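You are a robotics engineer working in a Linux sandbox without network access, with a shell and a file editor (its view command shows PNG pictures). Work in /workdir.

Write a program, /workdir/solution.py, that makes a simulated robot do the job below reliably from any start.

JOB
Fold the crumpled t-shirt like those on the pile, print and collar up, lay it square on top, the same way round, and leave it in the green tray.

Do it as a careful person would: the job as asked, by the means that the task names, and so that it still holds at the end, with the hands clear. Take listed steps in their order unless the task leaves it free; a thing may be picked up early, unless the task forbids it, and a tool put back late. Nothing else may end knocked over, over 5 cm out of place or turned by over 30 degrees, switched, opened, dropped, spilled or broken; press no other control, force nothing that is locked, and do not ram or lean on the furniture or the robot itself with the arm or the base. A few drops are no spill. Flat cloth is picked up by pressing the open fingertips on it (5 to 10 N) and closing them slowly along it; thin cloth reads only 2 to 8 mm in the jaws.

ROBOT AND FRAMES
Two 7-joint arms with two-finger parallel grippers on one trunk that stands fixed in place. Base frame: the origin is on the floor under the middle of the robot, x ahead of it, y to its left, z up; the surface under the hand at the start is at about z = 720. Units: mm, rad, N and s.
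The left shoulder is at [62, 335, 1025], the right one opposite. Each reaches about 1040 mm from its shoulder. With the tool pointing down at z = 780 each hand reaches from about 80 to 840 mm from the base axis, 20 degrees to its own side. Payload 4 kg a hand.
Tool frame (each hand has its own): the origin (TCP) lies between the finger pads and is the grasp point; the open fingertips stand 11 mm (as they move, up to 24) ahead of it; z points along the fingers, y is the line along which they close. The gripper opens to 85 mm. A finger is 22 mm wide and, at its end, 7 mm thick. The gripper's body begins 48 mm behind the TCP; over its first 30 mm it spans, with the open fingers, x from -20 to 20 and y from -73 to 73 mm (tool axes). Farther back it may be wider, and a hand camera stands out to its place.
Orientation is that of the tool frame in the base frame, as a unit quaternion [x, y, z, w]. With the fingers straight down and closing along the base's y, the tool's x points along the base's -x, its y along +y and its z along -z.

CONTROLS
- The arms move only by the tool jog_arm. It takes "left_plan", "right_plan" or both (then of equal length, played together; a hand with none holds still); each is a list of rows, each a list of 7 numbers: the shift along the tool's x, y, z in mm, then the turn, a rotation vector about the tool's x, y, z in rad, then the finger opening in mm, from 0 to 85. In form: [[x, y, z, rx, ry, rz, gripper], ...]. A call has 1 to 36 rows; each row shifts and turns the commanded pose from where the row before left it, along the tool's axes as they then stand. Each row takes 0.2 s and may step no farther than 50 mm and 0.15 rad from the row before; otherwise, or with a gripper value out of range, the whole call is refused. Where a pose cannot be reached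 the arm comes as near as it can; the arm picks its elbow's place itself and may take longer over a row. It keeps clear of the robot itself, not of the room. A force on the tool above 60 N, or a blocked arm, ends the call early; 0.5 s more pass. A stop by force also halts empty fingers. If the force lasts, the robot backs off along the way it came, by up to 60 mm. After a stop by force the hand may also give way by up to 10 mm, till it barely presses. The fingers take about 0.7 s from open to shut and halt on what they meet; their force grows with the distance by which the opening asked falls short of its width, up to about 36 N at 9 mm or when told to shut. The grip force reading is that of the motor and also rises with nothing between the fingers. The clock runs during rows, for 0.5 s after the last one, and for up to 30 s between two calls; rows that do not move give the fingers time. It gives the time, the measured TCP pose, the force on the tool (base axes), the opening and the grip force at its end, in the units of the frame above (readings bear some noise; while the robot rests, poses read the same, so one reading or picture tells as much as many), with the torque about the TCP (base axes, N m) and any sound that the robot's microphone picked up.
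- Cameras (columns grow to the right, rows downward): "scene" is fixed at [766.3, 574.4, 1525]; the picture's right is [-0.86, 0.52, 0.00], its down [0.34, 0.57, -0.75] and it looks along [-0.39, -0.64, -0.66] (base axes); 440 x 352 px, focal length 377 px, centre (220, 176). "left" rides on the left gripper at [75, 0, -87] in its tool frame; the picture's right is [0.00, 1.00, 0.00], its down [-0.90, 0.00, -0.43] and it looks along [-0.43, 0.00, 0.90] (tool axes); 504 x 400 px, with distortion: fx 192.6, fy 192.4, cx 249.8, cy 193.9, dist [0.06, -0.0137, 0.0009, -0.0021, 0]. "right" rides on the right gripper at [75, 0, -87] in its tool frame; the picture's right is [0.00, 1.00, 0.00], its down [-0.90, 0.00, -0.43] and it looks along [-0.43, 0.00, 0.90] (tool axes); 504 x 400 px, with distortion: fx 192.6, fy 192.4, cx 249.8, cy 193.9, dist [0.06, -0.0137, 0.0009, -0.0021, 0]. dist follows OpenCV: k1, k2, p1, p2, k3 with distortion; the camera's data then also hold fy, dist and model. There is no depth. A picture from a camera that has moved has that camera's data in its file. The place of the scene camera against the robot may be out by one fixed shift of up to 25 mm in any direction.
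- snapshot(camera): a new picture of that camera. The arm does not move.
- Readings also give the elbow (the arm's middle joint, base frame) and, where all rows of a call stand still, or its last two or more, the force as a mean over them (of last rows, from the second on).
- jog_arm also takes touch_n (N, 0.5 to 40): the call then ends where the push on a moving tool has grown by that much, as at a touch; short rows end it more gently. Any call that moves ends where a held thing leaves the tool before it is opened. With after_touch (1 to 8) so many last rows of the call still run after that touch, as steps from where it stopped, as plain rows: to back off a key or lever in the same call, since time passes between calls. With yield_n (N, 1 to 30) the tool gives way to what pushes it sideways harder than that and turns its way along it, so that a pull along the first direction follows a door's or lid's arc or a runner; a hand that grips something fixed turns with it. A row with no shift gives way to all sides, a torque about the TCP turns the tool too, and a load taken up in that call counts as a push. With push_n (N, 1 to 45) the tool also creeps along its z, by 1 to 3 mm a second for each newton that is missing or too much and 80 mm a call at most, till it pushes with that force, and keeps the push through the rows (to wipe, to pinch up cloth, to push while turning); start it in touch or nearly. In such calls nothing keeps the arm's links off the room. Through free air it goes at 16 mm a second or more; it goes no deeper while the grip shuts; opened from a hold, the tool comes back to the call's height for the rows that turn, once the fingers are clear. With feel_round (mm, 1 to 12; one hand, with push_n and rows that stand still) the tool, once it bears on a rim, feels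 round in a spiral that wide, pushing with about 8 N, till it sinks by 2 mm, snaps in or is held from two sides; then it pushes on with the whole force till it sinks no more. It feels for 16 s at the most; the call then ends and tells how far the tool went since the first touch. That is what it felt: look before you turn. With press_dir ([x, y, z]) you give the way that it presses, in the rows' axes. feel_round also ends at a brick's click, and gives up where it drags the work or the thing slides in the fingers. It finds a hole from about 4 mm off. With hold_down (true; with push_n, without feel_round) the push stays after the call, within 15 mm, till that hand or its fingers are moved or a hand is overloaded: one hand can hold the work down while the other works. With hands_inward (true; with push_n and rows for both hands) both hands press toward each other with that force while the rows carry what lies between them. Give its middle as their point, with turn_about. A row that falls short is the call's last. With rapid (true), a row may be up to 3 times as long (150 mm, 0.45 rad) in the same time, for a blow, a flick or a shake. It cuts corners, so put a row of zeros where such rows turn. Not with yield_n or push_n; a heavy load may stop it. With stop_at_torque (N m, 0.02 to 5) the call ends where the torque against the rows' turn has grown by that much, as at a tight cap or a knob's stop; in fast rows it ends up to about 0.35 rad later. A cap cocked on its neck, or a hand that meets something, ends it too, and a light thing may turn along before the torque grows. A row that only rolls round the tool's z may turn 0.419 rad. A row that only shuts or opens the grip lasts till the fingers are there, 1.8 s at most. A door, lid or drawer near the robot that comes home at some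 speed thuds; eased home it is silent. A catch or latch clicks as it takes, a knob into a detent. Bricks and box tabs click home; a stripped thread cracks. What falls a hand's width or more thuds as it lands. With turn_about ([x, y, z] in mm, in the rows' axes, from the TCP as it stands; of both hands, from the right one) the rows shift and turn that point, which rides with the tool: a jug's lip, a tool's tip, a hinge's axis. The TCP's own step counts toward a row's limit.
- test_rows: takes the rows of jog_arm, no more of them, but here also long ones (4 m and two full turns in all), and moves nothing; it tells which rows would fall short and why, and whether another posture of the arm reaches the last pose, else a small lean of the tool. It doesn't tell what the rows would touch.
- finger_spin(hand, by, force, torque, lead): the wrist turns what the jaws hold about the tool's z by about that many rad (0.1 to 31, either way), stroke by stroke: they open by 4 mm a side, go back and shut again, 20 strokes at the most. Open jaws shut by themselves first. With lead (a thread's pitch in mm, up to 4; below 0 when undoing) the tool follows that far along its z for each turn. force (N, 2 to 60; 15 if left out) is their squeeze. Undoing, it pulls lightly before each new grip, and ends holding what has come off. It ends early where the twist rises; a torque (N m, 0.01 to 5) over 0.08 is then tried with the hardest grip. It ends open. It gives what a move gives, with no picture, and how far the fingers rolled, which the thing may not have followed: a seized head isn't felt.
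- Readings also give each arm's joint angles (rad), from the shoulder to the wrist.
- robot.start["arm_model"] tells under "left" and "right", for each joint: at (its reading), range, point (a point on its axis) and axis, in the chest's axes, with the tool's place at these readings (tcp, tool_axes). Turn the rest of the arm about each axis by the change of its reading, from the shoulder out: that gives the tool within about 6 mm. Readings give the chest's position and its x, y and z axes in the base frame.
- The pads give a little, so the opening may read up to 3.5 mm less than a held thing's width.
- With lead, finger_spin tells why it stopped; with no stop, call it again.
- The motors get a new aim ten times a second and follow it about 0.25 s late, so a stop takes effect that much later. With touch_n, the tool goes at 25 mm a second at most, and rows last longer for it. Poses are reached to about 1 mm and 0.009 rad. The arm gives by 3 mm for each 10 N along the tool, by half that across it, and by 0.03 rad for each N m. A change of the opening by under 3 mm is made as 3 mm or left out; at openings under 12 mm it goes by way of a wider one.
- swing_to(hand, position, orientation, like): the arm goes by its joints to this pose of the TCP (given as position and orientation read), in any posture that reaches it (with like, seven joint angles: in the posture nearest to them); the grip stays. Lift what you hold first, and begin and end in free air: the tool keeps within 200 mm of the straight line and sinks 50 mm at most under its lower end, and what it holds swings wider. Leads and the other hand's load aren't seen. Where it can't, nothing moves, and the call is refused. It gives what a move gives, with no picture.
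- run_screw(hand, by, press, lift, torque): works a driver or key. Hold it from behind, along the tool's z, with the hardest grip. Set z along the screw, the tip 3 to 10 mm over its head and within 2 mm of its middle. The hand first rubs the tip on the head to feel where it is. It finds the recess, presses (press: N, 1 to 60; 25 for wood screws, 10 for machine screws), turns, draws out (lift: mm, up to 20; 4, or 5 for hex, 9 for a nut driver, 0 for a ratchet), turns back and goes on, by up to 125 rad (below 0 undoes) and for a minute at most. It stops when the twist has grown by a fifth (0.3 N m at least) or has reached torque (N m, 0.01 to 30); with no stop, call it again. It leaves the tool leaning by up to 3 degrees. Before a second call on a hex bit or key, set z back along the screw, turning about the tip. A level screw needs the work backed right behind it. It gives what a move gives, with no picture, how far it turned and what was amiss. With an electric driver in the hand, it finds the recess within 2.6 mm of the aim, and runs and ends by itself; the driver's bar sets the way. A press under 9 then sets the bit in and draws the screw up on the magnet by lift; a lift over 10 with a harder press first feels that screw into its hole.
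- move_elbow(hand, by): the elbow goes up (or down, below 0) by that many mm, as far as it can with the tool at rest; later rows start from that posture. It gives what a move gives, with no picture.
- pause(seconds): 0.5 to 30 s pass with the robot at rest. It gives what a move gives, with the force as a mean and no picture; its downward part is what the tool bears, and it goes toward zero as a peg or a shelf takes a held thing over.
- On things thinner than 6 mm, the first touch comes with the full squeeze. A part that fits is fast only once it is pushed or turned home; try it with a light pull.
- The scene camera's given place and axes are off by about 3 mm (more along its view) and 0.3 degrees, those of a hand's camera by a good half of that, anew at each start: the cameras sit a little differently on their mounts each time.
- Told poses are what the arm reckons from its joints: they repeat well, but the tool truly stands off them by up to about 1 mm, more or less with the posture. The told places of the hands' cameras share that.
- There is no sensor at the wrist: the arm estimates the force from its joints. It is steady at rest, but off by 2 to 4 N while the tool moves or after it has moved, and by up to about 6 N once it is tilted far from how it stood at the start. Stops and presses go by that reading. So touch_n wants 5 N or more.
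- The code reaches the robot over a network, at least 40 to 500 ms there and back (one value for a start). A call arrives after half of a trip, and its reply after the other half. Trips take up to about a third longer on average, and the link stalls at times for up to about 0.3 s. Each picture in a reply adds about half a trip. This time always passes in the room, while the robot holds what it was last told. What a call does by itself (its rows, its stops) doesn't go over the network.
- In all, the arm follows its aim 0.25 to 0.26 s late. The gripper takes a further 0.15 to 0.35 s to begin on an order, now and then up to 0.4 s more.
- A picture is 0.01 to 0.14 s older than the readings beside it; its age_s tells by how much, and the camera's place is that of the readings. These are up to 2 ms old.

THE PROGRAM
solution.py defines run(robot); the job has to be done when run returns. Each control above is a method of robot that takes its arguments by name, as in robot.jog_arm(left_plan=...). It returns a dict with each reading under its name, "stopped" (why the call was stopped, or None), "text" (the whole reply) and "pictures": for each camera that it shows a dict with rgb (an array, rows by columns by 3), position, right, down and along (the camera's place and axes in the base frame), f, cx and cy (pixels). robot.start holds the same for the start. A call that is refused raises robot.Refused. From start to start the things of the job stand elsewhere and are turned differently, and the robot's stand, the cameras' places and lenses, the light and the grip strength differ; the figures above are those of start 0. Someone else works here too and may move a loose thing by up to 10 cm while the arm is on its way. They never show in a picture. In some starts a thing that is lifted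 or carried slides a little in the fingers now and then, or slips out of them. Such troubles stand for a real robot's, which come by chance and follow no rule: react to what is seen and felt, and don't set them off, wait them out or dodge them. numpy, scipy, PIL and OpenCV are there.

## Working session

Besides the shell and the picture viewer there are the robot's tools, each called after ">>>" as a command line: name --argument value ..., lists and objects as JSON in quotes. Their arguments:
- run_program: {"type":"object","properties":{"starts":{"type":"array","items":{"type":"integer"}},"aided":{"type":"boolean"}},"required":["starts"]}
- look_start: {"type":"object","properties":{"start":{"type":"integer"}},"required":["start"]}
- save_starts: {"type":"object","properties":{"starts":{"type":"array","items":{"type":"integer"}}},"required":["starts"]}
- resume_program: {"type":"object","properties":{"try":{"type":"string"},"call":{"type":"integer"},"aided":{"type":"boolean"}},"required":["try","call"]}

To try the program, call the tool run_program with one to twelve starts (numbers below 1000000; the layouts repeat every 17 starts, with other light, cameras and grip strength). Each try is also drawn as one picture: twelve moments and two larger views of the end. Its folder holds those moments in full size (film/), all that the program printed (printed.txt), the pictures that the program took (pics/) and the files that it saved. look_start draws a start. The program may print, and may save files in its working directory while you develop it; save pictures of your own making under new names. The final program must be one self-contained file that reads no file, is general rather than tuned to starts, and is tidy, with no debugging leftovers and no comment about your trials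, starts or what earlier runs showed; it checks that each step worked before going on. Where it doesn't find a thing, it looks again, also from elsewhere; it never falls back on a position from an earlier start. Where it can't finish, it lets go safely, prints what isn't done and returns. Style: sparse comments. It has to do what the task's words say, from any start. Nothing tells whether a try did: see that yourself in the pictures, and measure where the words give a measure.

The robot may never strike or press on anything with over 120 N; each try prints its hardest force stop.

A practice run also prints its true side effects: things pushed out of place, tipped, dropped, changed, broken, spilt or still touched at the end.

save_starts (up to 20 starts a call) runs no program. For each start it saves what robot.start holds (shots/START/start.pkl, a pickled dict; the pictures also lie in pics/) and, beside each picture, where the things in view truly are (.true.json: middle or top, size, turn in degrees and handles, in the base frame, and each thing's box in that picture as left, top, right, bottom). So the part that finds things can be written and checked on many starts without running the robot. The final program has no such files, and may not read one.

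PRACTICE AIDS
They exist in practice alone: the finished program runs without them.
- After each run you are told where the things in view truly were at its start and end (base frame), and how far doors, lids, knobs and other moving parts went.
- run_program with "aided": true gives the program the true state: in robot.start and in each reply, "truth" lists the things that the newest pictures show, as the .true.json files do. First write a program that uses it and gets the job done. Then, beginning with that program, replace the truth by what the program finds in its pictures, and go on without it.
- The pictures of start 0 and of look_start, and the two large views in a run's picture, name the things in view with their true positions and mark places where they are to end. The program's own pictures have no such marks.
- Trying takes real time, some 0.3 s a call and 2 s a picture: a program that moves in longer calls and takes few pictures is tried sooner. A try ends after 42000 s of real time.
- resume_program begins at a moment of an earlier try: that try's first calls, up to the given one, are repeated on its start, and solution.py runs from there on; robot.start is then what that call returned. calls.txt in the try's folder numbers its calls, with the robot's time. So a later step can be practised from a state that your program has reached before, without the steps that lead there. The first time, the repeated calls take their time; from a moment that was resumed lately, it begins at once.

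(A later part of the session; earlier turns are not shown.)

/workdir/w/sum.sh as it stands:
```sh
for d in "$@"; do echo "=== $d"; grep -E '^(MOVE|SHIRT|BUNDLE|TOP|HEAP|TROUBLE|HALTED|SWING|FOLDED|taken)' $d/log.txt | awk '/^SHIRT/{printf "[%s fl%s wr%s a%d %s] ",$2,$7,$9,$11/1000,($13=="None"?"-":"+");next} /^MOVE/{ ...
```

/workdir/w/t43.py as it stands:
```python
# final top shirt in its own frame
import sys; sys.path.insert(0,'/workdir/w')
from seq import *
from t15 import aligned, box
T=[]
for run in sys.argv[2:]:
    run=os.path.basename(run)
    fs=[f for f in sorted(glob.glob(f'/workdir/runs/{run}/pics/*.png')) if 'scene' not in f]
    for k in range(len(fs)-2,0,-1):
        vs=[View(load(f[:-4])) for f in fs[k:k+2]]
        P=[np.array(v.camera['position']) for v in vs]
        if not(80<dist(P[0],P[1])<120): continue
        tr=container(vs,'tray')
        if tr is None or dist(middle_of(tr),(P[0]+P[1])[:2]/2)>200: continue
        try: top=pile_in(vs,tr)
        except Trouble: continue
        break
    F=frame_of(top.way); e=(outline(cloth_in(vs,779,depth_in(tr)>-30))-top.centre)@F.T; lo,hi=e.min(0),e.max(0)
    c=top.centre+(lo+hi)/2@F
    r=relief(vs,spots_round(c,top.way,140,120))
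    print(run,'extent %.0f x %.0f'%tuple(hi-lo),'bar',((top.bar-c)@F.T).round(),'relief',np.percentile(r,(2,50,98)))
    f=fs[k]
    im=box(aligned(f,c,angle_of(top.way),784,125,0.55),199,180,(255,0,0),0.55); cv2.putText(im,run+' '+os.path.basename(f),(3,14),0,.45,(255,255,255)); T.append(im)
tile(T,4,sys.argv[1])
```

>>> run_program --starts '[158,160,155,166,165,157,162,164,167,168,169,161]' --aided true

```text
start 158: the program ran to its end; ended at 329 s after 220 calls; force stops 0; side effects: none; picture: runs/017_start158/film.png
truly, at the start (base frame, mm): shirt tray top [706.0, -485.0, 724.0], turned -71.0 degrees; yellow t-shirt middle [451.0, 217.0, 755.0], its own corners (two of the hem, then the upper outer ends) [[457.0, 116.0, 729.0], [485.0, 205.0, 725.0], [533.0, 273.0, 730.0], [353.0, 199.0, 725.0]], the middle of its top edge [436.0, 315.0, 730.0], 23% lying open; folded yellow t-shirt middle [699.0, -484.0, 754.0], turned -69.0 degrees; folded yellow t-shirt middle [706.0, -484.0, 734.0], turned -72.0 degrees; green tray middle [706.0, -485.0, 750.0], turned -71.0 degrees; washing basket middle [444.0, 218.0, 742.0], turned -101.0 degrees
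truly, at the end (base frame, mm): yellow t-shirt middle [694.0, -488.0, 778.0], its own corners (two of the hem, then the upper outer ends) [[756.0, -418.0, 774.0], [779.0, -487.0, 774.0], [707.0, -519.0, 772.0], [685.0, -450.0, 782.0]], the middle of its top edge [785.0, -457.0, 769.0], 29% lying open; washing basket middle [444.0, 218.0, 742.0], turned -101.0 degrees; folded yellow t-shirt middle [699.0, -484.0, 754.0], turned -69.0 degrees; folded yellow t-shirt middle [706.0, -484.0, 734.0], turned -72.0 degrees; green tray middle [708.0, -485.0, 750.0], turned -70.0 degrees

start 160: the program ran to its end; ended at 519 s after 336 calls; force stops 0; side effects: none; picture: runs/017_start160/film.png
truly, at the start (base frame, mm): shirt tray top [750.0, -343.0, 724.0], turned 56.0 degrees; yellow t-shirt middle [562.0, 127.0, 755.0], its own corners (two of the hem, then the upper outer ends) [[594.0, 31.0, 729.0], [598.0, 124.0, 725.0], [627.0, 202.0, 730.0], [473.0, 85.0, 725.0]], the middle of its top edge [523.0, 218.0, 730.0], 23% lying open; folded yellow t-shirt middle [753.0, -350.0, 754.0], turned 57.0 degrees; folded yellow t-shirt middle [757.0, -345.0, 734.0], turned 55.0 degrees; green tray middle [750.0, -343.0, 750.0], turned 56.0 degrees; washing basket middle [556.0, 126.0, 742.0], turned -86.0 degrees
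truly, at the end (base frame, mm): yellow t-shirt middle [762.0, -352.0, 777.0], its own corners (two of the hem, then the upper outer ends) [[659.0, -333.0, 775.0], [696.0, -281.0, 774.0], [773.0, -310.0, 774.0], [770.0, -346.0, 777.0]], the middle of its top edge [675.0, -312.0, 774.0], 29% lying open; folded yellow t-shirt middle [757.0, -351.0, 754.0], turned 58.0 degrees; folded yellow t-shirt middle [761.0, -345.0, 734.0], turned 55.0 degrees; green tray middle [753.0, -343.0, 750.0], turned 56.0 degrees; washing basket middle [557.0, 125.0, 742.0], turned -86.0 degrees
Trying again: a move was stopped in row 3 (right hand): the held thing left the tool; the commanded pose is now the measured one.

start 155: the program ran to its end; ended at 568 s after 363 calls; force stops 0; side effects: none; picture: runs/017_start155/film.png
truly, at the start (base frame, mm): shirt tray top [669.0, -712.0, 724.0], turned 41.0 degrees; yellow t-shirt middle [433.0, -100.0, 755.0], its own corners (two of the hem, then the upper outer ends) [[425.0, -200.0, 729.0], [465.0, -117.0, 725.0], [522.0, -56.0, 730.0], [334.0, -104.0, 725.0]], the middle of its top edge [432.0, -1.0, 730.0], 23% lying open; washing basket middle [427.0, -98.0, 742.0], turned -109.0 degrees
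truly, at the end (base frame, mm): shirt tray top [671.0, -710.0, 724.0], turned 42.0 degrees; yellow t-shirt middle [676.0, -724.0, 778.0], its own corners (two of the hem, then the upper outer ends) [[600.0, -673.0, 773.0], [640.0, -648.0, 777.0], [689.0, -723.0, 783.0], [649.0, -737.0, 777.0]], the middle of its top edge [609.0, -654.0, 772.0], 27% lying open
Trying again: the folded shirt is not like those on the pile.

start 166: the program ran to its end; ended at 910 s after 543 calls; force stops 0; side effects: none; picture: runs/017_start166/film.png
truly, at the start (base frame, mm): shirt tray top [661.0, -395.0, 724.0], turned -67.0 degrees; yellow t-shirt middle [656.0, 257.0, 755.0], its own corners (two of the hem, then the upper outer ends) [[638.0, 157.0, 729.0], [686.0, 237.0, 725.0], [749.0, 291.0, 730.0], [557.0, 263.0, 725.0]], the middle of its top edge [665.0, 355.0, 730.0], 22% lying open; folded yellow t-shirt middle [654.0, -393.0, 754.0], turned -66.0 degrees; folded yellow t-shirt middle [661.0, -394.0, 734.0], turned -69.0 degrees; green tray middle [661.0, -395.0, 750.0], turned -67.0 degrees; washing basket middle [650.0, 259.0, 742.0], turned -115.0 degrees
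truly, at the end (base frame, mm): yellow t-shirt middle [642.0, -409.0, 778.0], its own corners (two of the hem, then the upper outer ends) [[716.0, -334.0, 775.0], [750.0, -427.0, 779.0], [671.0, -461.0, 776.0], [611.0, -400.0, 774.0]], the middle of its top edge [729.0, -372.0, 772.0], 28% lying open; folded yellow t-shirt middle [647.0, -401.0, 754.0], turned -66.0 degrees; folded yellow t-shirt middle [654.0, -401.0, 734.0], turned -69.0 degrees; green tray middle [661.0, -399.0, 750.0], turned -67.0 degrees; washing basket middle [650.0, 260.0, 742.0], turned -115.0 degrees
Trying again: the shirt does not lie neatly on the pile.
Trying again: a move was stopped in row 4 (left hand): the held thing left the tool; the commanded pose is now the measured one.
Trying again: a side fold is crooked.

start 165: the program ran to its end; ended at 317 s after 222 calls; force stops 0; side effects: none; picture: runs/017_start165/film.png
truly, at the start (base frame, mm): shirt tray top [635.0, -622.0, 724.0], turned 148.0 degrees; yellow t-shirt middle [394.0, 139.0, 755.0], its own corners (two of the hem, then the upper outer ends) [[414.0, 40.0, 729.0], [430.0, 131.0, 725.0], [468.0, 206.0, 730.0], [300.0, 107.0, 725.0]], the middle of its top edge [366.0, 234.0, 730.0], 23% lying open; washing basket middle [388.0, 139.0, 742.0], turned -93.0 degrees; folded yellow t-shirt middle [642.0, -619.0, 754.0], turned 149.0 degrees; folded yellow t-shirt middle [636.0, -615.0, 734.0], turned 146.0 degrees; green tray middle [635.0, -622.0, 750.0], turned 148.0 degrees
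truly, at the end (base frame, mm): yellow t-shirt middle [647.0, -603.0, 778.0], its own corners (two of the hem, then the upper outer ends) [[650.0, -701.0, 774.0], [580.0, -656.0, 774.0], [615.0, -601.0, 769.0], [677.0, -591.0, 770.0]], the middle of its top edge [603.0, -691.0, 769.0], 29% lying open; folded yellow t-shirt middle [644.0, -618.0, 754.0], turned 150.0 degrees; washing basket middle [388.0, 140.0, 742.0], turned -93.0 degrees; folded yellow t-shirt middle [638.0, -614.0, 734.0], turned 147.0 degrees; green tray middle [637.0, -621.0, 750.0], turned 148.0 degrees

start 157: the program ran to its end; ended at 589 s after 352 calls; force stops 0; side effects: none; picture: runs/017_start157/film.png
truly, at the start (base frame, mm): shirt tray top [681.0, -376.0, 724.0], turned 16.0 degrees; yellow t-shirt middle [440.0, 353.0, 755.0], its own corners (two of the hem, then the upper outer ends) [[433.0, 253.0, 729.0], [473.0, 337.0, 725.0], [529.0, 398.0, 730.0], [341.0, 349.0, 725.0]], the middle of its top edge [439.0, 453.0, 730.0], 22% lying open; washing basket middle [434.0, 355.0, 742.0], turned -108.0 degrees; folded yellow t-shirt middle [679.0, -384.0, 754.0], turned 17.0 degrees; folded yellow t-shirt middle [680.0, -377.0, 734.0], turned 14.0 degrees; green tray middle [681.0, -376.0, 750.0], turned 16.0 degrees
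truly, at the end (base frame, mm): yellow t-shirt middle [688.0, -396.0, 777.0], its own corners (two of the hem, then the upper outer ends) [[627.0, -330.0, 777.0], [726.0, -303.0, 775.0], [650.0, -390.0, 784.0], [669.0, -378.0, 773.0]], the middle of its top edge [655.0, -300.0, 767.0], 30% lying open; washing basket middle [433.0, 355.0, 742.0], turned -108.0 degrees; folded yellow t-shirt middle [681.0, -387.0, 754.0], turned 17.0 degrees; green tray middle [683.0, -379.0, 750.0], turned 16.0 degrees
Trying again: a side fold is crooked.

start 162: the program ran to its end; ended at 335 s after 222 calls; force stops 0; side effects: none; picture: runs/017_start162/film.png
truly, at the start (base frame, mm): shirt tray top [575.0, -421.0, 724.0], turned -108.0 degrees; yellow t-shirt middle [536.0, 170.0, 755.0], its own corners (two of the hem, then the upper outer ends) [[515.0, 71.0, 729.0], [565.0, 149.0, 725.0], [630.0, 202.0, 730.0], [437.0, 178.0, 725.0]], the middle of its top edge [547.0, 269.0, 730.0], 23% lying open; folded yellow t-shirt middle [570.0, -415.0, 754.0], turned -107.0 degrees; folded yellow t-shirt middle [571.0, -424.0, 734.0], turned -110.0 degrees; green tray middle [575.0, -421.0, 750.0], turned -108.0 degrees; washing basket middle [529.0, 173.0, 742.0], turned -116.0 degrees
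truly, at the end (base frame, mm): yellow t-shirt middle [568.0, -412.0, 778.0], its own corners (two of the hem, then the upper outer ends) [[681.0, -404.0, 774.0], [651.0, -475.0, 775.0], [567.0, -417.0, 772.0], [565.0, -380.0, 784.0]], the middle of its top edge [652.0, -431.0, 771.0], 27% lying open; folded yellow t-shirt middle [574.0, -411.0, 754.0], turned -107.0 degrees; folded yellow t-shirt middle [575.0, -420.0, 734.0], turned -109.0 degrees; green tray middle [579.0, -418.0, 750.0], turned -108.0 degrees; washing basket middle [528.0, 171.0, 742.0], turned -116.0 degrees

start 164: the program ran to its end; ended at 602 s after 405 calls; force stops 0; side effects: none; picture: runs/017_start164/film.png
truly, at the start (base frame, mm): shirt tray top [501.0, -169.0, 724.0], turned -63.0 degrees; yellow t-shirt middle [429.0, 493.0, 755.0], its own corners (two of the hem, then the upper outer ends) [[425.0, 392.0, 729.0], [462.0, 478.0, 725.0], [517.0, 541.0, 730.0], [330.0, 485.0, 725.0]], the middle of its top edge [424.0, 592.0, 730.0], 22% lying open; washing basket middle [423.0, 495.0, 742.0], turned -107.0 degrees; folded yellow t-shirt middle [493.0, -169.0, 754.0], turned -61.0 degrees; folded yellow t-shirt middle [500.0, -171.0, 734.0], turned -64.0 degrees; green tray middle [501.0, -169.0, 750.0], turned -63.0 degrees
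truly, at the end (base frame, mm): shirt tray top [504.0, -170.0, 724.0], turned -63.0 degrees; yellow t-shirt middle [495.0, -172.0, 777.0], its own corners (two of the hem, then the upper outer ends) [[555.0, -90.0, 774.0], [590.0, -168.0, 774.0], [505.0, -165.0, 791.0], [479.0, -154.0, 776.0]], the middle of its top edge [579.0, -122.0, 771.0], 30% lying open; washing basket middle [423.0, 495.0, 742.0], turned -107.0 degrees; folded yellow t-shirt middle [493.0, -172.0, 754.0], turned -61.0 degrees; folded yellow t-shirt middle [500.0, -175.0, 734.0], turned -64.0 degrees; green tray middle [504.0, -170.0, 750.0], turned -63.0 degrees
Trying again: the shirt does not lie neatly on the pile.

start 167: the program ran to its end; ended at 338 s after 210 calls; force stops 0; side effects: none; picture: runs/017_start167/film.png
truly, at the start (base frame, mm): shirt tray top [555.0, -369.0, 724.0], turned 10.0 degrees; yellow t-shirt middle [454.0, 343.0, 755.0], its own corners (two of the hem, then the upper outer ends) [[463.0, 242.0, 729.0], [489.0, 331.0, 725.0], [535.0, 401.0, 730.0], [357.0, 322.0, 725.0]], the middle of its top edge [436.0, 440.0, 730.0], 23% lying open; washing basket middle [447.0, 343.0, 742.0], turned -99.0 degrees; folded yellow t-shirt middle [552.0, -376.0, 754.0], turned 11.0 degrees; folded yellow t-shirt middle [554.0, -369.0, 734.0], turned 8.0 degrees; green tray middle [555.0, -369.0, 750.0], turned 10.0 degrees
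truly, at the end (base frame, mm): yellow t-shirt middle [558.0, -383.0, 777.0], its own corners (two of the hem, then the upper outer ends) [[502.0, -308.0, 780.0], [576.0, -292.0, 774.0], [543.0, -352.0, 770.0], [512.0, -385.0, 773.0]], the middle of its top edge [547.0, -288.0, 772.0], 28% lying open; folded yellow t-shirt middle [557.0, -380.0, 754.0], turned 11.0 degrees; washing basket middle [449.0, 348.0, 742.0], turned -99.0 degrees; folded yellow t-shirt middle [559.0, -373.0, 734.0], turned 9.0 degrees; green tray middle [559.0, -371.0, 750.0], turned 10.0 degrees

start 168: the program ran to its end; ended at 450 s after 234 calls; force stops 0; side effects: none; picture: runs/017_start168/film.png
truly, at the start (base frame, mm): yellow t-shirt middle [525.0, 125.0, 755.0], its own corners (two of the hem, then the upper outer ends) [[513.0, 24.0, 729.0], [557.0, 106.0, 725.0], [616.0, 165.0, 730.0], [426.0, 124.0, 725.0]], the middle of its top edge [528.0, 224.0, 730.0], 23% lying open; washing basket middle [519.0, 127.0, 742.0], turned -111.0 degrees; folded yellow t-shirt middle [663.0, -748.0, 754.0], turned 101.0 degrees
truly, at the end (base frame, mm): yellow t-shirt middle [675.0, -748.0, 779.0], its own corners (two of the hem, then the upper outer ends) [[596.0, -816.0, 774.0], [580.0, -735.0, 775.0], [697.0, -699.0, 783.0], [675.0, -773.0, 781.0]], the middle of its top edge [583.0, -768.0, 773.0], 27% lying open; washing basket middle [520.0, 129.0, 742.0], turned -111.0 degrees

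start 169: the program ran to its end; ended at 543 s after 324 calls; force stops 0; side effects: none; picture: runs/017_start169/film.png
truly, at the start (base frame, mm): shirt tray top [616.0, -455.0, 724.0], turned -22.0 degrees; yellow t-shirt middle [500.0, 209.0, 755.0], its own corners (two of the hem, then the upper outer ends) [[527.0, 112.0, 729.0], [536.0, 204.0, 725.0], [569.0, 281.0, 730.0], [408.0, 171.0, 725.0]], the middle of its top edge [465.0, 302.0, 730.0], 23% lying open; washing basket middle [493.0, 208.0, 742.0], turned -89.0 degrees; folded yellow t-shirt middle [610.0, -460.0, 754.0], turned -21.0 degrees; folded yellow t-shirt middle [618.0, -461.0, 734.0], turned -23.0 degrees; green tray middle [616.0, -455.0, 750.0], turned -22.0 degrees
truly, at the end (base frame, mm): yellow t-shirt middle [609.0, -468.0, 778.0], its own corners (two of the hem, then the upper outer ends) [[595.0, -343.0, 769.0], [690.0, -397.0, 775.0], [628.0, -483.0, 770.0], [537.0, -479.0, 776.0]], the middle of its top edge [655.0, -392.0, 771.0], 30% lying open; folded yellow t-shirt middle [610.0, -460.0, 754.0], turned -21.0 degrees; folded yellow t-shirt middle [619.0, -461.0, 734.0], turned -23.0 degrees; green tray middle [617.0, -456.0, 750.0], turned -22.0 degrees; washing basket middle [496.0, 211.0, 742.0], turned -89.0 degrees
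Trying again: the folded shirt is not like those on the pile.

start 161: the program ran to its end; ended at 354 s after 235 calls; force stops 0; side effects: none; picture: runs/017_start161/film.png
truly, at the start (base frame, mm): shirt tray top [553.0, -288.0, 724.0], turned -66.0 degrees; yellow t-shirt middle [440.0, 339.0, 755.0], its own corners (two of the hem, then the upper outer ends) [[472.0, 244.0, 729.0], [476.0, 336.0, 725.0], [504.0, 415.0, 730.0], [350.0, 297.0, 725.0]], the middle of its top edge [400.0, 430.0, 730.0], 23% lying open; folded yellow t-shirt middle [545.0, -287.0, 754.0], turned -64.0 degrees; folded yellow t-shirt middle [552.0, -288.0, 734.0], turned -67.0 degrees; green tray middle [553.0, -288.0, 750.0], turned -66.0 degrees; washing basket middle [433.0, 338.0, 742.0], turned -86.0 degrees
truly, at the end (base frame, mm): yellow t-shirt middle [544.0, -294.0, 778.0], its own corners (two of the hem, then the upper outer ends) [[595.0, -220.0, 776.0], [631.0, -289.0, 780.0], [564.0, -301.0, 777.0], [557.0, -248.0, 774.0]], the middle of its top edge [628.0, -258.0, 769.0], 28% lying open; folded yellow t-shirt middle [545.0, -287.0, 754.0], turned -64.0 degrees; washing basket middle [433.0, 338.0, 742.0], turned -86.0 degrees; folded yellow t-shirt middle [552.0, -288.0, 734.0], turned -67.0 degrees; green tray middle [553.0, -288.0, 750.0], turned -65.0 degrees
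```

```bash
cd /workdir; cp old/v8/solution.py solution.py; bash w/sum.sh runs/017_* | cut -c1-700; grep -h "^pile" runs/017_*/log.txt | awk '{print $7}' | sort | uniq -c;  grep -h "^pile" runs/017_*/log.txt | awk '{print $6}' | sort | uniq -c
```

```text
=== runs/017_start155
tip [0.41 fl273 wr39 a48 -] ends [0.80 fl173 wr53 a89 +] shoulders [0.73 fl11 wr7.02 a107 -] hem HALTED [0.91 fl10 wr2.62 a117 -]  83 83 83 83 83 83 84 84 81 | 143 144 146 147 147 190 209 217 151 84 83 83 83 83 83 84 84 81 | 84 84 82 80 78 77 76 77 73
BUNDLE 502 -2.35 1.42 172 172 16 1.63 
TROUBLE the folded shirt is not like those on the pile [0.52 fl222 wr29 a29 +] tip [0.42 fl263 wr50 a36 -] tip [0.42 fl245 wr253 a47 -] ends [0.56 fl205 wr157 a74 -] shoulders [0.90 fl10 wr7.04 a114 -] hem [0.88 fl7.00 wr8.59 a114 -] shoulders [0.87 fl10 wr3.95 a114 -]  84 84 84 85 85 86 87 85 84 | 143 143 144 144 144 175 190 176 154 84 83 83 86 85 87 86 86 84 | 86 84 83 83 82 80 78 80 74
BUNDLE 497 -13 1.45 175 175 5.79 2.60 
BUNDLE 497 -14 1.46 176 175 5.88 2.26 
TOP 796 788 800 -0.36 3.79 182 173 7.68 9 -0.02 
=== runs/017_start157
tip [0.41 fl215 wr23 a47 -] ends [0.69 fl109 wr36 a91 -] hem [0.89 fl16 wr3.36 a117 -]  61 65 66 65 64 62 58 58 59 | 142 143 144 143 144 181 191 176 147
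TROUBLE a side fold is crooked [0.62 fl89 wr30 a80 -] ends [0.43 fl234 wr163 a54 -] tip [0.48 fl235 wr44 a49 -] ends [0.39 fl201 wr162 a57 -] tip [0.50 fl278 wr85 a43 -] shoulders [0.41 fl205 wr33 a52 -] tip [0.42 fl152 wr39 a53 -] ends [0.41 fl199 wr161 a64 -] tip [0.44 fl235 wr205 a57 -] ends [0.68 fl191 wr136 a82 -] shoulders [0.83 fl10 wr3.17 a112 -]  77 77 79 83 85 86 83 82 80 | 141 140 139 139 139 180 182 166 147 77 77 79 84 86 86 83 82 80 | 85 85 83 80 77 76 77 77 76
BUNDLE 436 137 1.66 194 175 16 2.17 
BUNDLE 435 136 1.66 194 174 15 2.24 
TOP 796 784 800 -4.43 -2.36 184 181 11 0.13 0.02 
=== runs/017_start158
tip [0.49 fl250 wr24 a50 -] ends [0.80 fl176 wr79 a88 +] shoulders [0.75 fl16 wr13 a109 -] hem [0.90 fl7.79 wr3.14 a115 -]  89 91 90 90 91 90 91 90 89 | 142 144 144 144 145 174 187 185 153 89 91 90 90 91 90 90 90 88 | 84 84 83 84 84 83 80 79 78
BUNDLE 543 30 1.44 191 177 16 -1.68 
BUNDLE 543 30 1.45 192 177 16 -1.85 
TOP 792 778 794 0.93 0.05 185 174 13 -1.83 -0.03 
=== runs/017_start160
tip [0.42 fl252 wr56 a52 -] ends [0.82 fl178 wr47 a88 +] shoulders [0.74 fl14 wr5.91 a107 -] hem [0.89 fl15 wr3.41 a114 -]  86 88 89 89 90 88 84 83 80 | 138 140 142 144 146 187 191 181 154 86 88 89 89 90 88 84 83 80 | 85 86 86 82 79 77 76 75 71
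TROUBLE a move was stopped in row 3 (right hand): the held thing left the tool; the commanded pose is now the measured one [0.45 fl128 wr31 a59 -] ends [0.46 fl215 wr154 a61 -] tip [0.48 fl162 wr47 a65 -] ends [0.58 fl204 wr152 a75 -] shoulders [0.94 fl7.39 wr3.87 a116 -]  85 85 87 89 87 87 86 86 83 | 136 138 139 140 140 188 210 201 149 86 85 88 90 88 87 86 86 85 | 83 82 79 78 75 74 73 76 73
BUNDLE 549 185 1.76 178 175 7.34 7.99 
BUNDLE 549 185 1.76 179 175 7.79 7.75 
TOP 794 782 798 1.33 4.40 179 176 4.76 4.81 0.05 SWING 
=== runs/017_start161
tip [0.38 fl224 wr41 a49 -] ends [0.80 fl183 wr71 a84 +] shoulders [0.78 fl14 wr9 a110 -] hem [0.83 fl13 wr2.50 a111 -]  84 84 84 84 84 83 82 82 84 | 139 140 140 142 142 173 187 180 147 83 84 84 82 82 84 82 82 84 | 75 77 78 78 76 74 72 70 70
BUNDLE 498 108 1.57 184 164 15 -0.99 
BUNDLE 496 107 1.61 188 164 15 -4.03 
TOP 796 786 800 0.33 0.01 180 173 18 -6.04 -0.03 
=== runs/017_start162
tip [0.48 fl276 wr74 a43 -] ends [0.80 fl182 wr116 a87 +] shoulders [0.74 fl12 wr22 a109 -] hem [0.95 fl4.98 wr2.52 a118 -]  86 87 85 84 84 85 84 83 84 | 144 145 145 145 145 183 200 190 154 86 87 85 84 85 85 86 84 84 | 80 83 83 81 79 77 76 74 72HALTED 
BUNDLE 558 139 1.61 183 172 1.85 -5.33 
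BUNDLE 558 138 1.62 185 173 2.68 -5.30 
TOP 798 780 802 2.90 1.42 186 162 4.99 2.91 -0.02 
=== runs/017_start164
tip [0.37 fl194 wr21 a53 -] ends [0.71 fl89 wr48 a98 -] hem [0.90 fl17 wr3.39 a118 -]  87 89 88 88 90 88 88 89 90 | 145 145 146 147 147 175 184 177 158 87 88 90 89 89 90 89 89 90 | 84 85 82 81 80 80 80 81 82
BUNDLE 462 112 1.65 189 173 18 6.39 
BUNDLE 463 112 1.65 190 173 19 6.62 
TOP 790 778 792 -0.26 -4.98 183 190 12 0.70 -0.03 
TROUBLE the shirt does not lie neatly on the pile 
HEAP 780 791 pile [0.50 fl264 wr85 a42 -] tip [0.41 fl156 wr48 a45 -] ends [0.42 fl169 wr45 a58 +] tip [0.39 fl198 wr46 a57 -] ends [0.57 fl201 wr146 a76 -] shoulders [0.85 fl7.79 wr3.50 a113 -]  88 90 90 91 90 91 90 91 86 | 146 145 144 143 143 184 188 173 142 88 89 90 91 91 93 92 91 87 | 84 85 84 82 80 79 79 80 79
BUNDLE 456 92 1.62 177 184 17 -0.88 
BUNDLE 456 92 1.63 178 184 17 -1.35 
TOP 790 778 794 6.81 0.36 183 182 14 5.60 0.02 
=== runs/017_start165
tip [0.39 fl179 wr47 a50 -] ends [0.81 fl177 wr61 a87 +] shoulders [0.76 fl12 wr4.93 a108 -] hem [0.90 fl10 wr2.76 a115 -]  85 86 86 87 87 87 88 88 88 | 140 142 144 145 146 188 209 192 143 85 86 86 87 87 87 88 88 88 | 86 88 88 87 86 85 81 81 79
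BUNDLE 466 119 1.64 188 179 17 -5.53 
BUNDLE 466 119 1.63 188 179 17 -5.53 
TOP 790 772 794 -5.94 -4.59 183 179 12 -5.60 0.05 
=== runs/017_start166
tip [0.40 fl211 wr16 a44 -] ends [0.45 fl213 wr158 a67 -] tip [0.37 fl187 wr39 a45 -] ends [0.68 fl181 wr113 a85 -] shoulders [0.86 fl10 wr3.54 a112 -]  71 79 85 88 88 86 83 84 82 | 142 141 141 140 140 183 185 172 147 71 79 85 87 88 87 83 84 82 | 82 82 81 79 77 77 73 76 74
BUNDLE 651 158 1.62 189 173 15 13 
BUNDLE 650 158 1.65 189 174 15 12 
TOP 792 774 794 -6.16 -1.62 183 182 0.71 18 0.07 
TROUBLE the shirt does not lie neatly on the pile 
HEAP 780 794 pile [0.51 fl258 wr33 a44 -] shoulders 
TROUBLE a move was stopped in row 4 (left hand): the held thing left the tool; the commanded pose is now the measured one [0.50 fl290 wr61 a30 -] tip [0.52 fl230 wr34 a51 +] shoulders [0.57 fl110 wr18 a85 -] hem [0.62 fl21 wr12 a103 -] shoulders [0.75 fl18 wr12 a108 -] hem [0.84 fl16 wr3.97 a111 -]  83 86 86 82 79 74 79 63 56 | 143 142 141 142 142 182 188 177 158
TROUBLE a side fold is crooked [0.61 fl77 wr30 a84 -] ends [0.60 fl141 wr25 a78 -] tip [0.39 fl184 wr37 a48 -] ends [0.60 fl211 wr162 a73 -] shoulders [0.84 fl13 wr3.08 a112 -]  73 78 85 85 84 87 87 87 84 | 139 140 144 142 140 178 180 163 145 73 79 85 85 84 87 86 88 85 | 87 82 80 77 76 74 73 75 75
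BUNDLE 652 151 1.61 176 171 8.60 1.13 
BUNDLE 652 150 1.61 176 171 8.85 1.00 
TOP 794 772 796 -3.82 -3.06 179 172 -2.95 0.67 -0.00 
=== runs/017_start167
tip [0.38 fl206 wr22 a52 -] ends [0.68 fl103 wr19 a91 -] hem [0.85 fl16 wr2.05 a114 -]  84 85 85 84 83 84 83 83 83 | 142 142 142 142 142 167 177 170 151 84 85 85 84 83 83 83 84 82 | 83 80 78 78 76 75 74 75 74
BUNDLE 446 191 1.59 183 170 15 0.23 
BUNDLE 445 191 1.57 182 170 15 -0.35 
TOP 794 782 798 1.34 -2.99 184 173 11 -0.88 0.02 
=== runs/017_start168
tip [0.43 fl217 wr56 a57 -] ends [0.49 fl222 wr165 a68 -] shoulders [0.52 fl134 wr30 a76 -] hem [0.89 fl55 wr25 a113 +] shoulders [0.81 fl12 wr8.24 a111 -] hem [0.89 fl10 wr1.77 a115 -]  86 87 87 87 86 85 83 83 80 | 142 141 143 145 146 180 193 185 160 86 87 88 87 86 85 84 83 80 | 84 82 82 80 78 76 74 72 69
BUNDLE 577 5.04 1.43 181 171 14 14 
BUNDLE 577 4.92 1.43 181 171 14 14 
TOP 796 780 802 -5.13 6.89 178 170 5.30 0.67 -0.03 
=== runs/017_start169
tip [0.43 fl239 wr62 a51 -] ends [0.76 fl180 wr46 a85 +] shoulders [0.73 fl25 wr8.70 a106 -] hem [0.93 fl8.99 wr4.74 a116 -]  81 80 81 84 84 86 84 85 85 | 143 144 144 145 146 186 216 209 149 79 80 81 84 84 86 85 85 85 | 89 86 84 83 84 83 80 82 83
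BUNDLE 485 136 1.55 167 173 21 3.10 
TROUBLE the folded shirt is not like those on the pile [0.50 fl227 wr34 a28 +] tip [0.46 fl201 wr24 a46 -] tip [0.34 fl193 wr45 a51 -] ends [0.72 fl209 wr157 a78 +] shoulders [0.79 fl10 wr5.11 a111 -]  84 85 85 87 86 86 86 83 86 | 146 144 144 144 143 167 168 165 149 84 85 85 87 86 86 86 83 86 | 87 88 88 87 84 82 80 80 83
BUNDLE 482 103 1.65 180 176 6.61 -5.17 
BUNDLE 481 102 1.67 184 177 7.16 -5.48 
TOP 798 774 802 1.48 1.05 175 181 7.62 -9 -0.06 
      4 758
     11 760
     10 762
     11 764
      4 766
      4 166
      5 167
      4 168
      5 169
      7 170
      7 171
      5 172
      2 173
      1 174
```

```bash
cd /workdir; python3 w/t21.py runs/017_* 2>&1 | sed 's/table.*| pile/pile/' | cut -c1-200; python3 w/t43.py w/o1.png runs/017_*; for d in runs/017_*; do echo $d; grep -B1 "^TROUBLE" $d/log.txt | cut -c1-250; done
```

```text
tart155 pile ( -93, -80) (  81, -81) (  89,  85) ( -88,  80) z 783 776 771 781 | neck (  91,   3) top 801.0 | -0.36 3.79 182 173 7.68 9 -0.02 | mypile (   2,  -5)
tart157 pile ( -90, -96) (  88, -83) (  75,  90) ( -97,  73) z 779 780 785 777 | neck (  91,  -2) top 799.0 | -4.43 -2.36 184 181 11 0.13 0.02 | mypile (  -1,  -4)
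tart158 pile ( -93, -89) (  83, -82) (  90,  79) ( -84,  84) z 779 767 792 772 | neck (  90,  -5) top 799.0 | 0.93 0.05 185 174 13 -1.83 -0.03 | mypile (   2,  -2)
tart160 pile ( -84, -90) (  93, -85) (  91,  86) ( -94,  75) z 783 768 768 788 | neck (  89,  10) top 799.0 | 1.33 4.40 179 176 4.76 4.81 0.05 | mypile (   0,  -2)
tart161 pile ( -86, -92) (  83, -91) (  89,  78) ( -90,  70) z 770 783 785 778 | neck (  87, -10) top 799.0 | 0.33 0.01 180 173 18 -6.04 -0.03 | mypile (   1,  -4)
tart162 pile ( -89, -80) (  86, -94) (  93,  85) ( -92,  71) z 787 774 759 782 | neck (  80,   4) top 802.0 | 2.90 1.42 186 162 4.99 2.91 -0.02 | mypile (  -0,  -1)
tart164 pile ( -87, -85) (  74,-105) (  86,  89) ( -90,  80) z 779 785 775 782 | neck (  90,  -2) top 796.0 | -0.26 -4.98 183 190 12 0.70 -0.03 | mypile (   2,  -1)
tart164 pile ( -83, -90) (  94, -88) (  93,  96) ( -91,  77) z 773 772 760 776 | neck (  99,   2) top 799.0 | 6.81 0.36 183 182 14 5.60 0.02 | mypile (   1,  -3)
tart165 pile ( -94, -90) (  80, -88) (  67,  91) ( -93,  76) z 785 779 776 774 | neck (  83,   3) top 801.0 | -5.94 -4.59 183 179 12 -5.60 0.05 | mypile (  -1,  -3)
tart166 pile ( -90, -87) (  75,-100) (  67,  96) ( -93,  80) z 781 771 783 772 | neck (  87,  16) top 802.0 | -6.16 -1.62 183 182 0.71 18 0.07 | mypile (   3,  -1)
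tart166 pile ( -85, -85) (  85,-100) (  91,  84) ( -93,  75) z 777 757 777 784 | neck (  86,  -6) top 801.0 | -3.82 -3.06 179 172 -2.95 0.67 -0.00 | mypile (   3,  -1)
tart167 pile ( -89, -82) (  81, -95) (  82,  89) ( -90,  77) z 781 774 776 787 | neck (  92,  -8) top 798.0 | 1.34 -2.99 184 173 11 -0.88 0.02 | mypile (   3,  -4)
tart168 pile ( -90, -83) (  87, -80) (  73, 101) ( -97,  68) z 781 764 770 787 | neck (  84,   2) top 803.0 | -5.13 6.89 178 170 5.30 0.67 -0.03 | mypile (  -2,  -3)
tart169 pile ( -94, -84) (  85, -99) (  93,  94) ( -83,  78) z 776 764 754 775 | neck (  80, -18) top 802.0 | 1.48 1.05 175 181 7.62 -9 -0.06 | mypile (   1,  -0)
017_start155 extent 204 x 180 bar [4. 6.] relief [784. 792. 798.]
017_start157 extent 202 x 197 bar [12. -1.] relief [784. 792. 800.]
017_start158 extent 197 x 185 bar [11. -4.] relief [778. 788. 794.]
017_start160 extent 192 x 182 bar [3. 2.] relief [780. 790. 798.]
017_start161 extent 196 x 187 bar [15. -7.] relief [786. 792. 800.]
017_start162 extent 202 x 179 bar [3. 4.] relief [782. 794. 804.]
017_start164 extent 191 x 190 bar [6. 5.] relief [776. 786. 792.]
017_start165 extent 195 x 192 bar [15. -2.] relief [774. 788. 794.]
017_start166 extent 190 x 183 bar [0. 3.] relief [774. 792. 798.]
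017_start167 extent 200 x 186 bar [ 7. -1.] relief [780. 788. 798.]
017_start168 extent 195 x 185 bar [ 8. -6.] relief [782. 792. 802.]
017_start169 extent 192 x 197 bar [  6. -13.] relief [774. 794. 802.]
runs/017_start155
CHECK the folded shirt is not like those on the pile 19 18 1.63 16 2.34 13
TROUBLE the folded shirt is not like those on the pile
runs/017_start157
CHECK a side fold is crooked 26 18
TROUBLE a side fold is crooked
runs/017_start158
runs/017_start160
  joints 0.65 1.05 0.50 0.89 -0.50 1.31 -0.43 | 0.15 1.00 -0.94 1.38 0.84 1.13 1.81 |
TROUBLE a move was stopped in row 3 (right hand): the held thing left the tool; the commanded pose is now the measured one
runs/017_start161
runs/017_start162
runs/017_start164
CHECK the shirt does not lie neatly on the pile 14 27 19 22 19 18 3.25 26 1.55 16 0.03 0.14
TROUBLE the shirt does not lie neatly on the pile
runs/017_start165
runs/017_start166
CHECK the shirt does not lie neatly on the pile 20 27 11 22 13 18 7.70 26 18 16 0.07 0.14
TROUBLE the shirt does not lie neatly on the pile
--
  joints 0.27 0.96 0.17 0.74 -0.14 1.44 -1.42 | 0.62 0.81 0.01 1.05 -0.01 1.27 -0.16 |
TROUBLE a move was stopped in row 4 (left hand): the held thing left the tool; the commanded pose is now the measured one
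--
CHECK a side fold is crooked 27 18
TROUBLE a side fold is crooked
runs/017_start167
runs/017_start168
runs/017_start169
CHECK the folded shirt is not like those on the pile 20 18 3.10 16 2.56 13
TROUBLE the folded shirt is not like those on the pile
```

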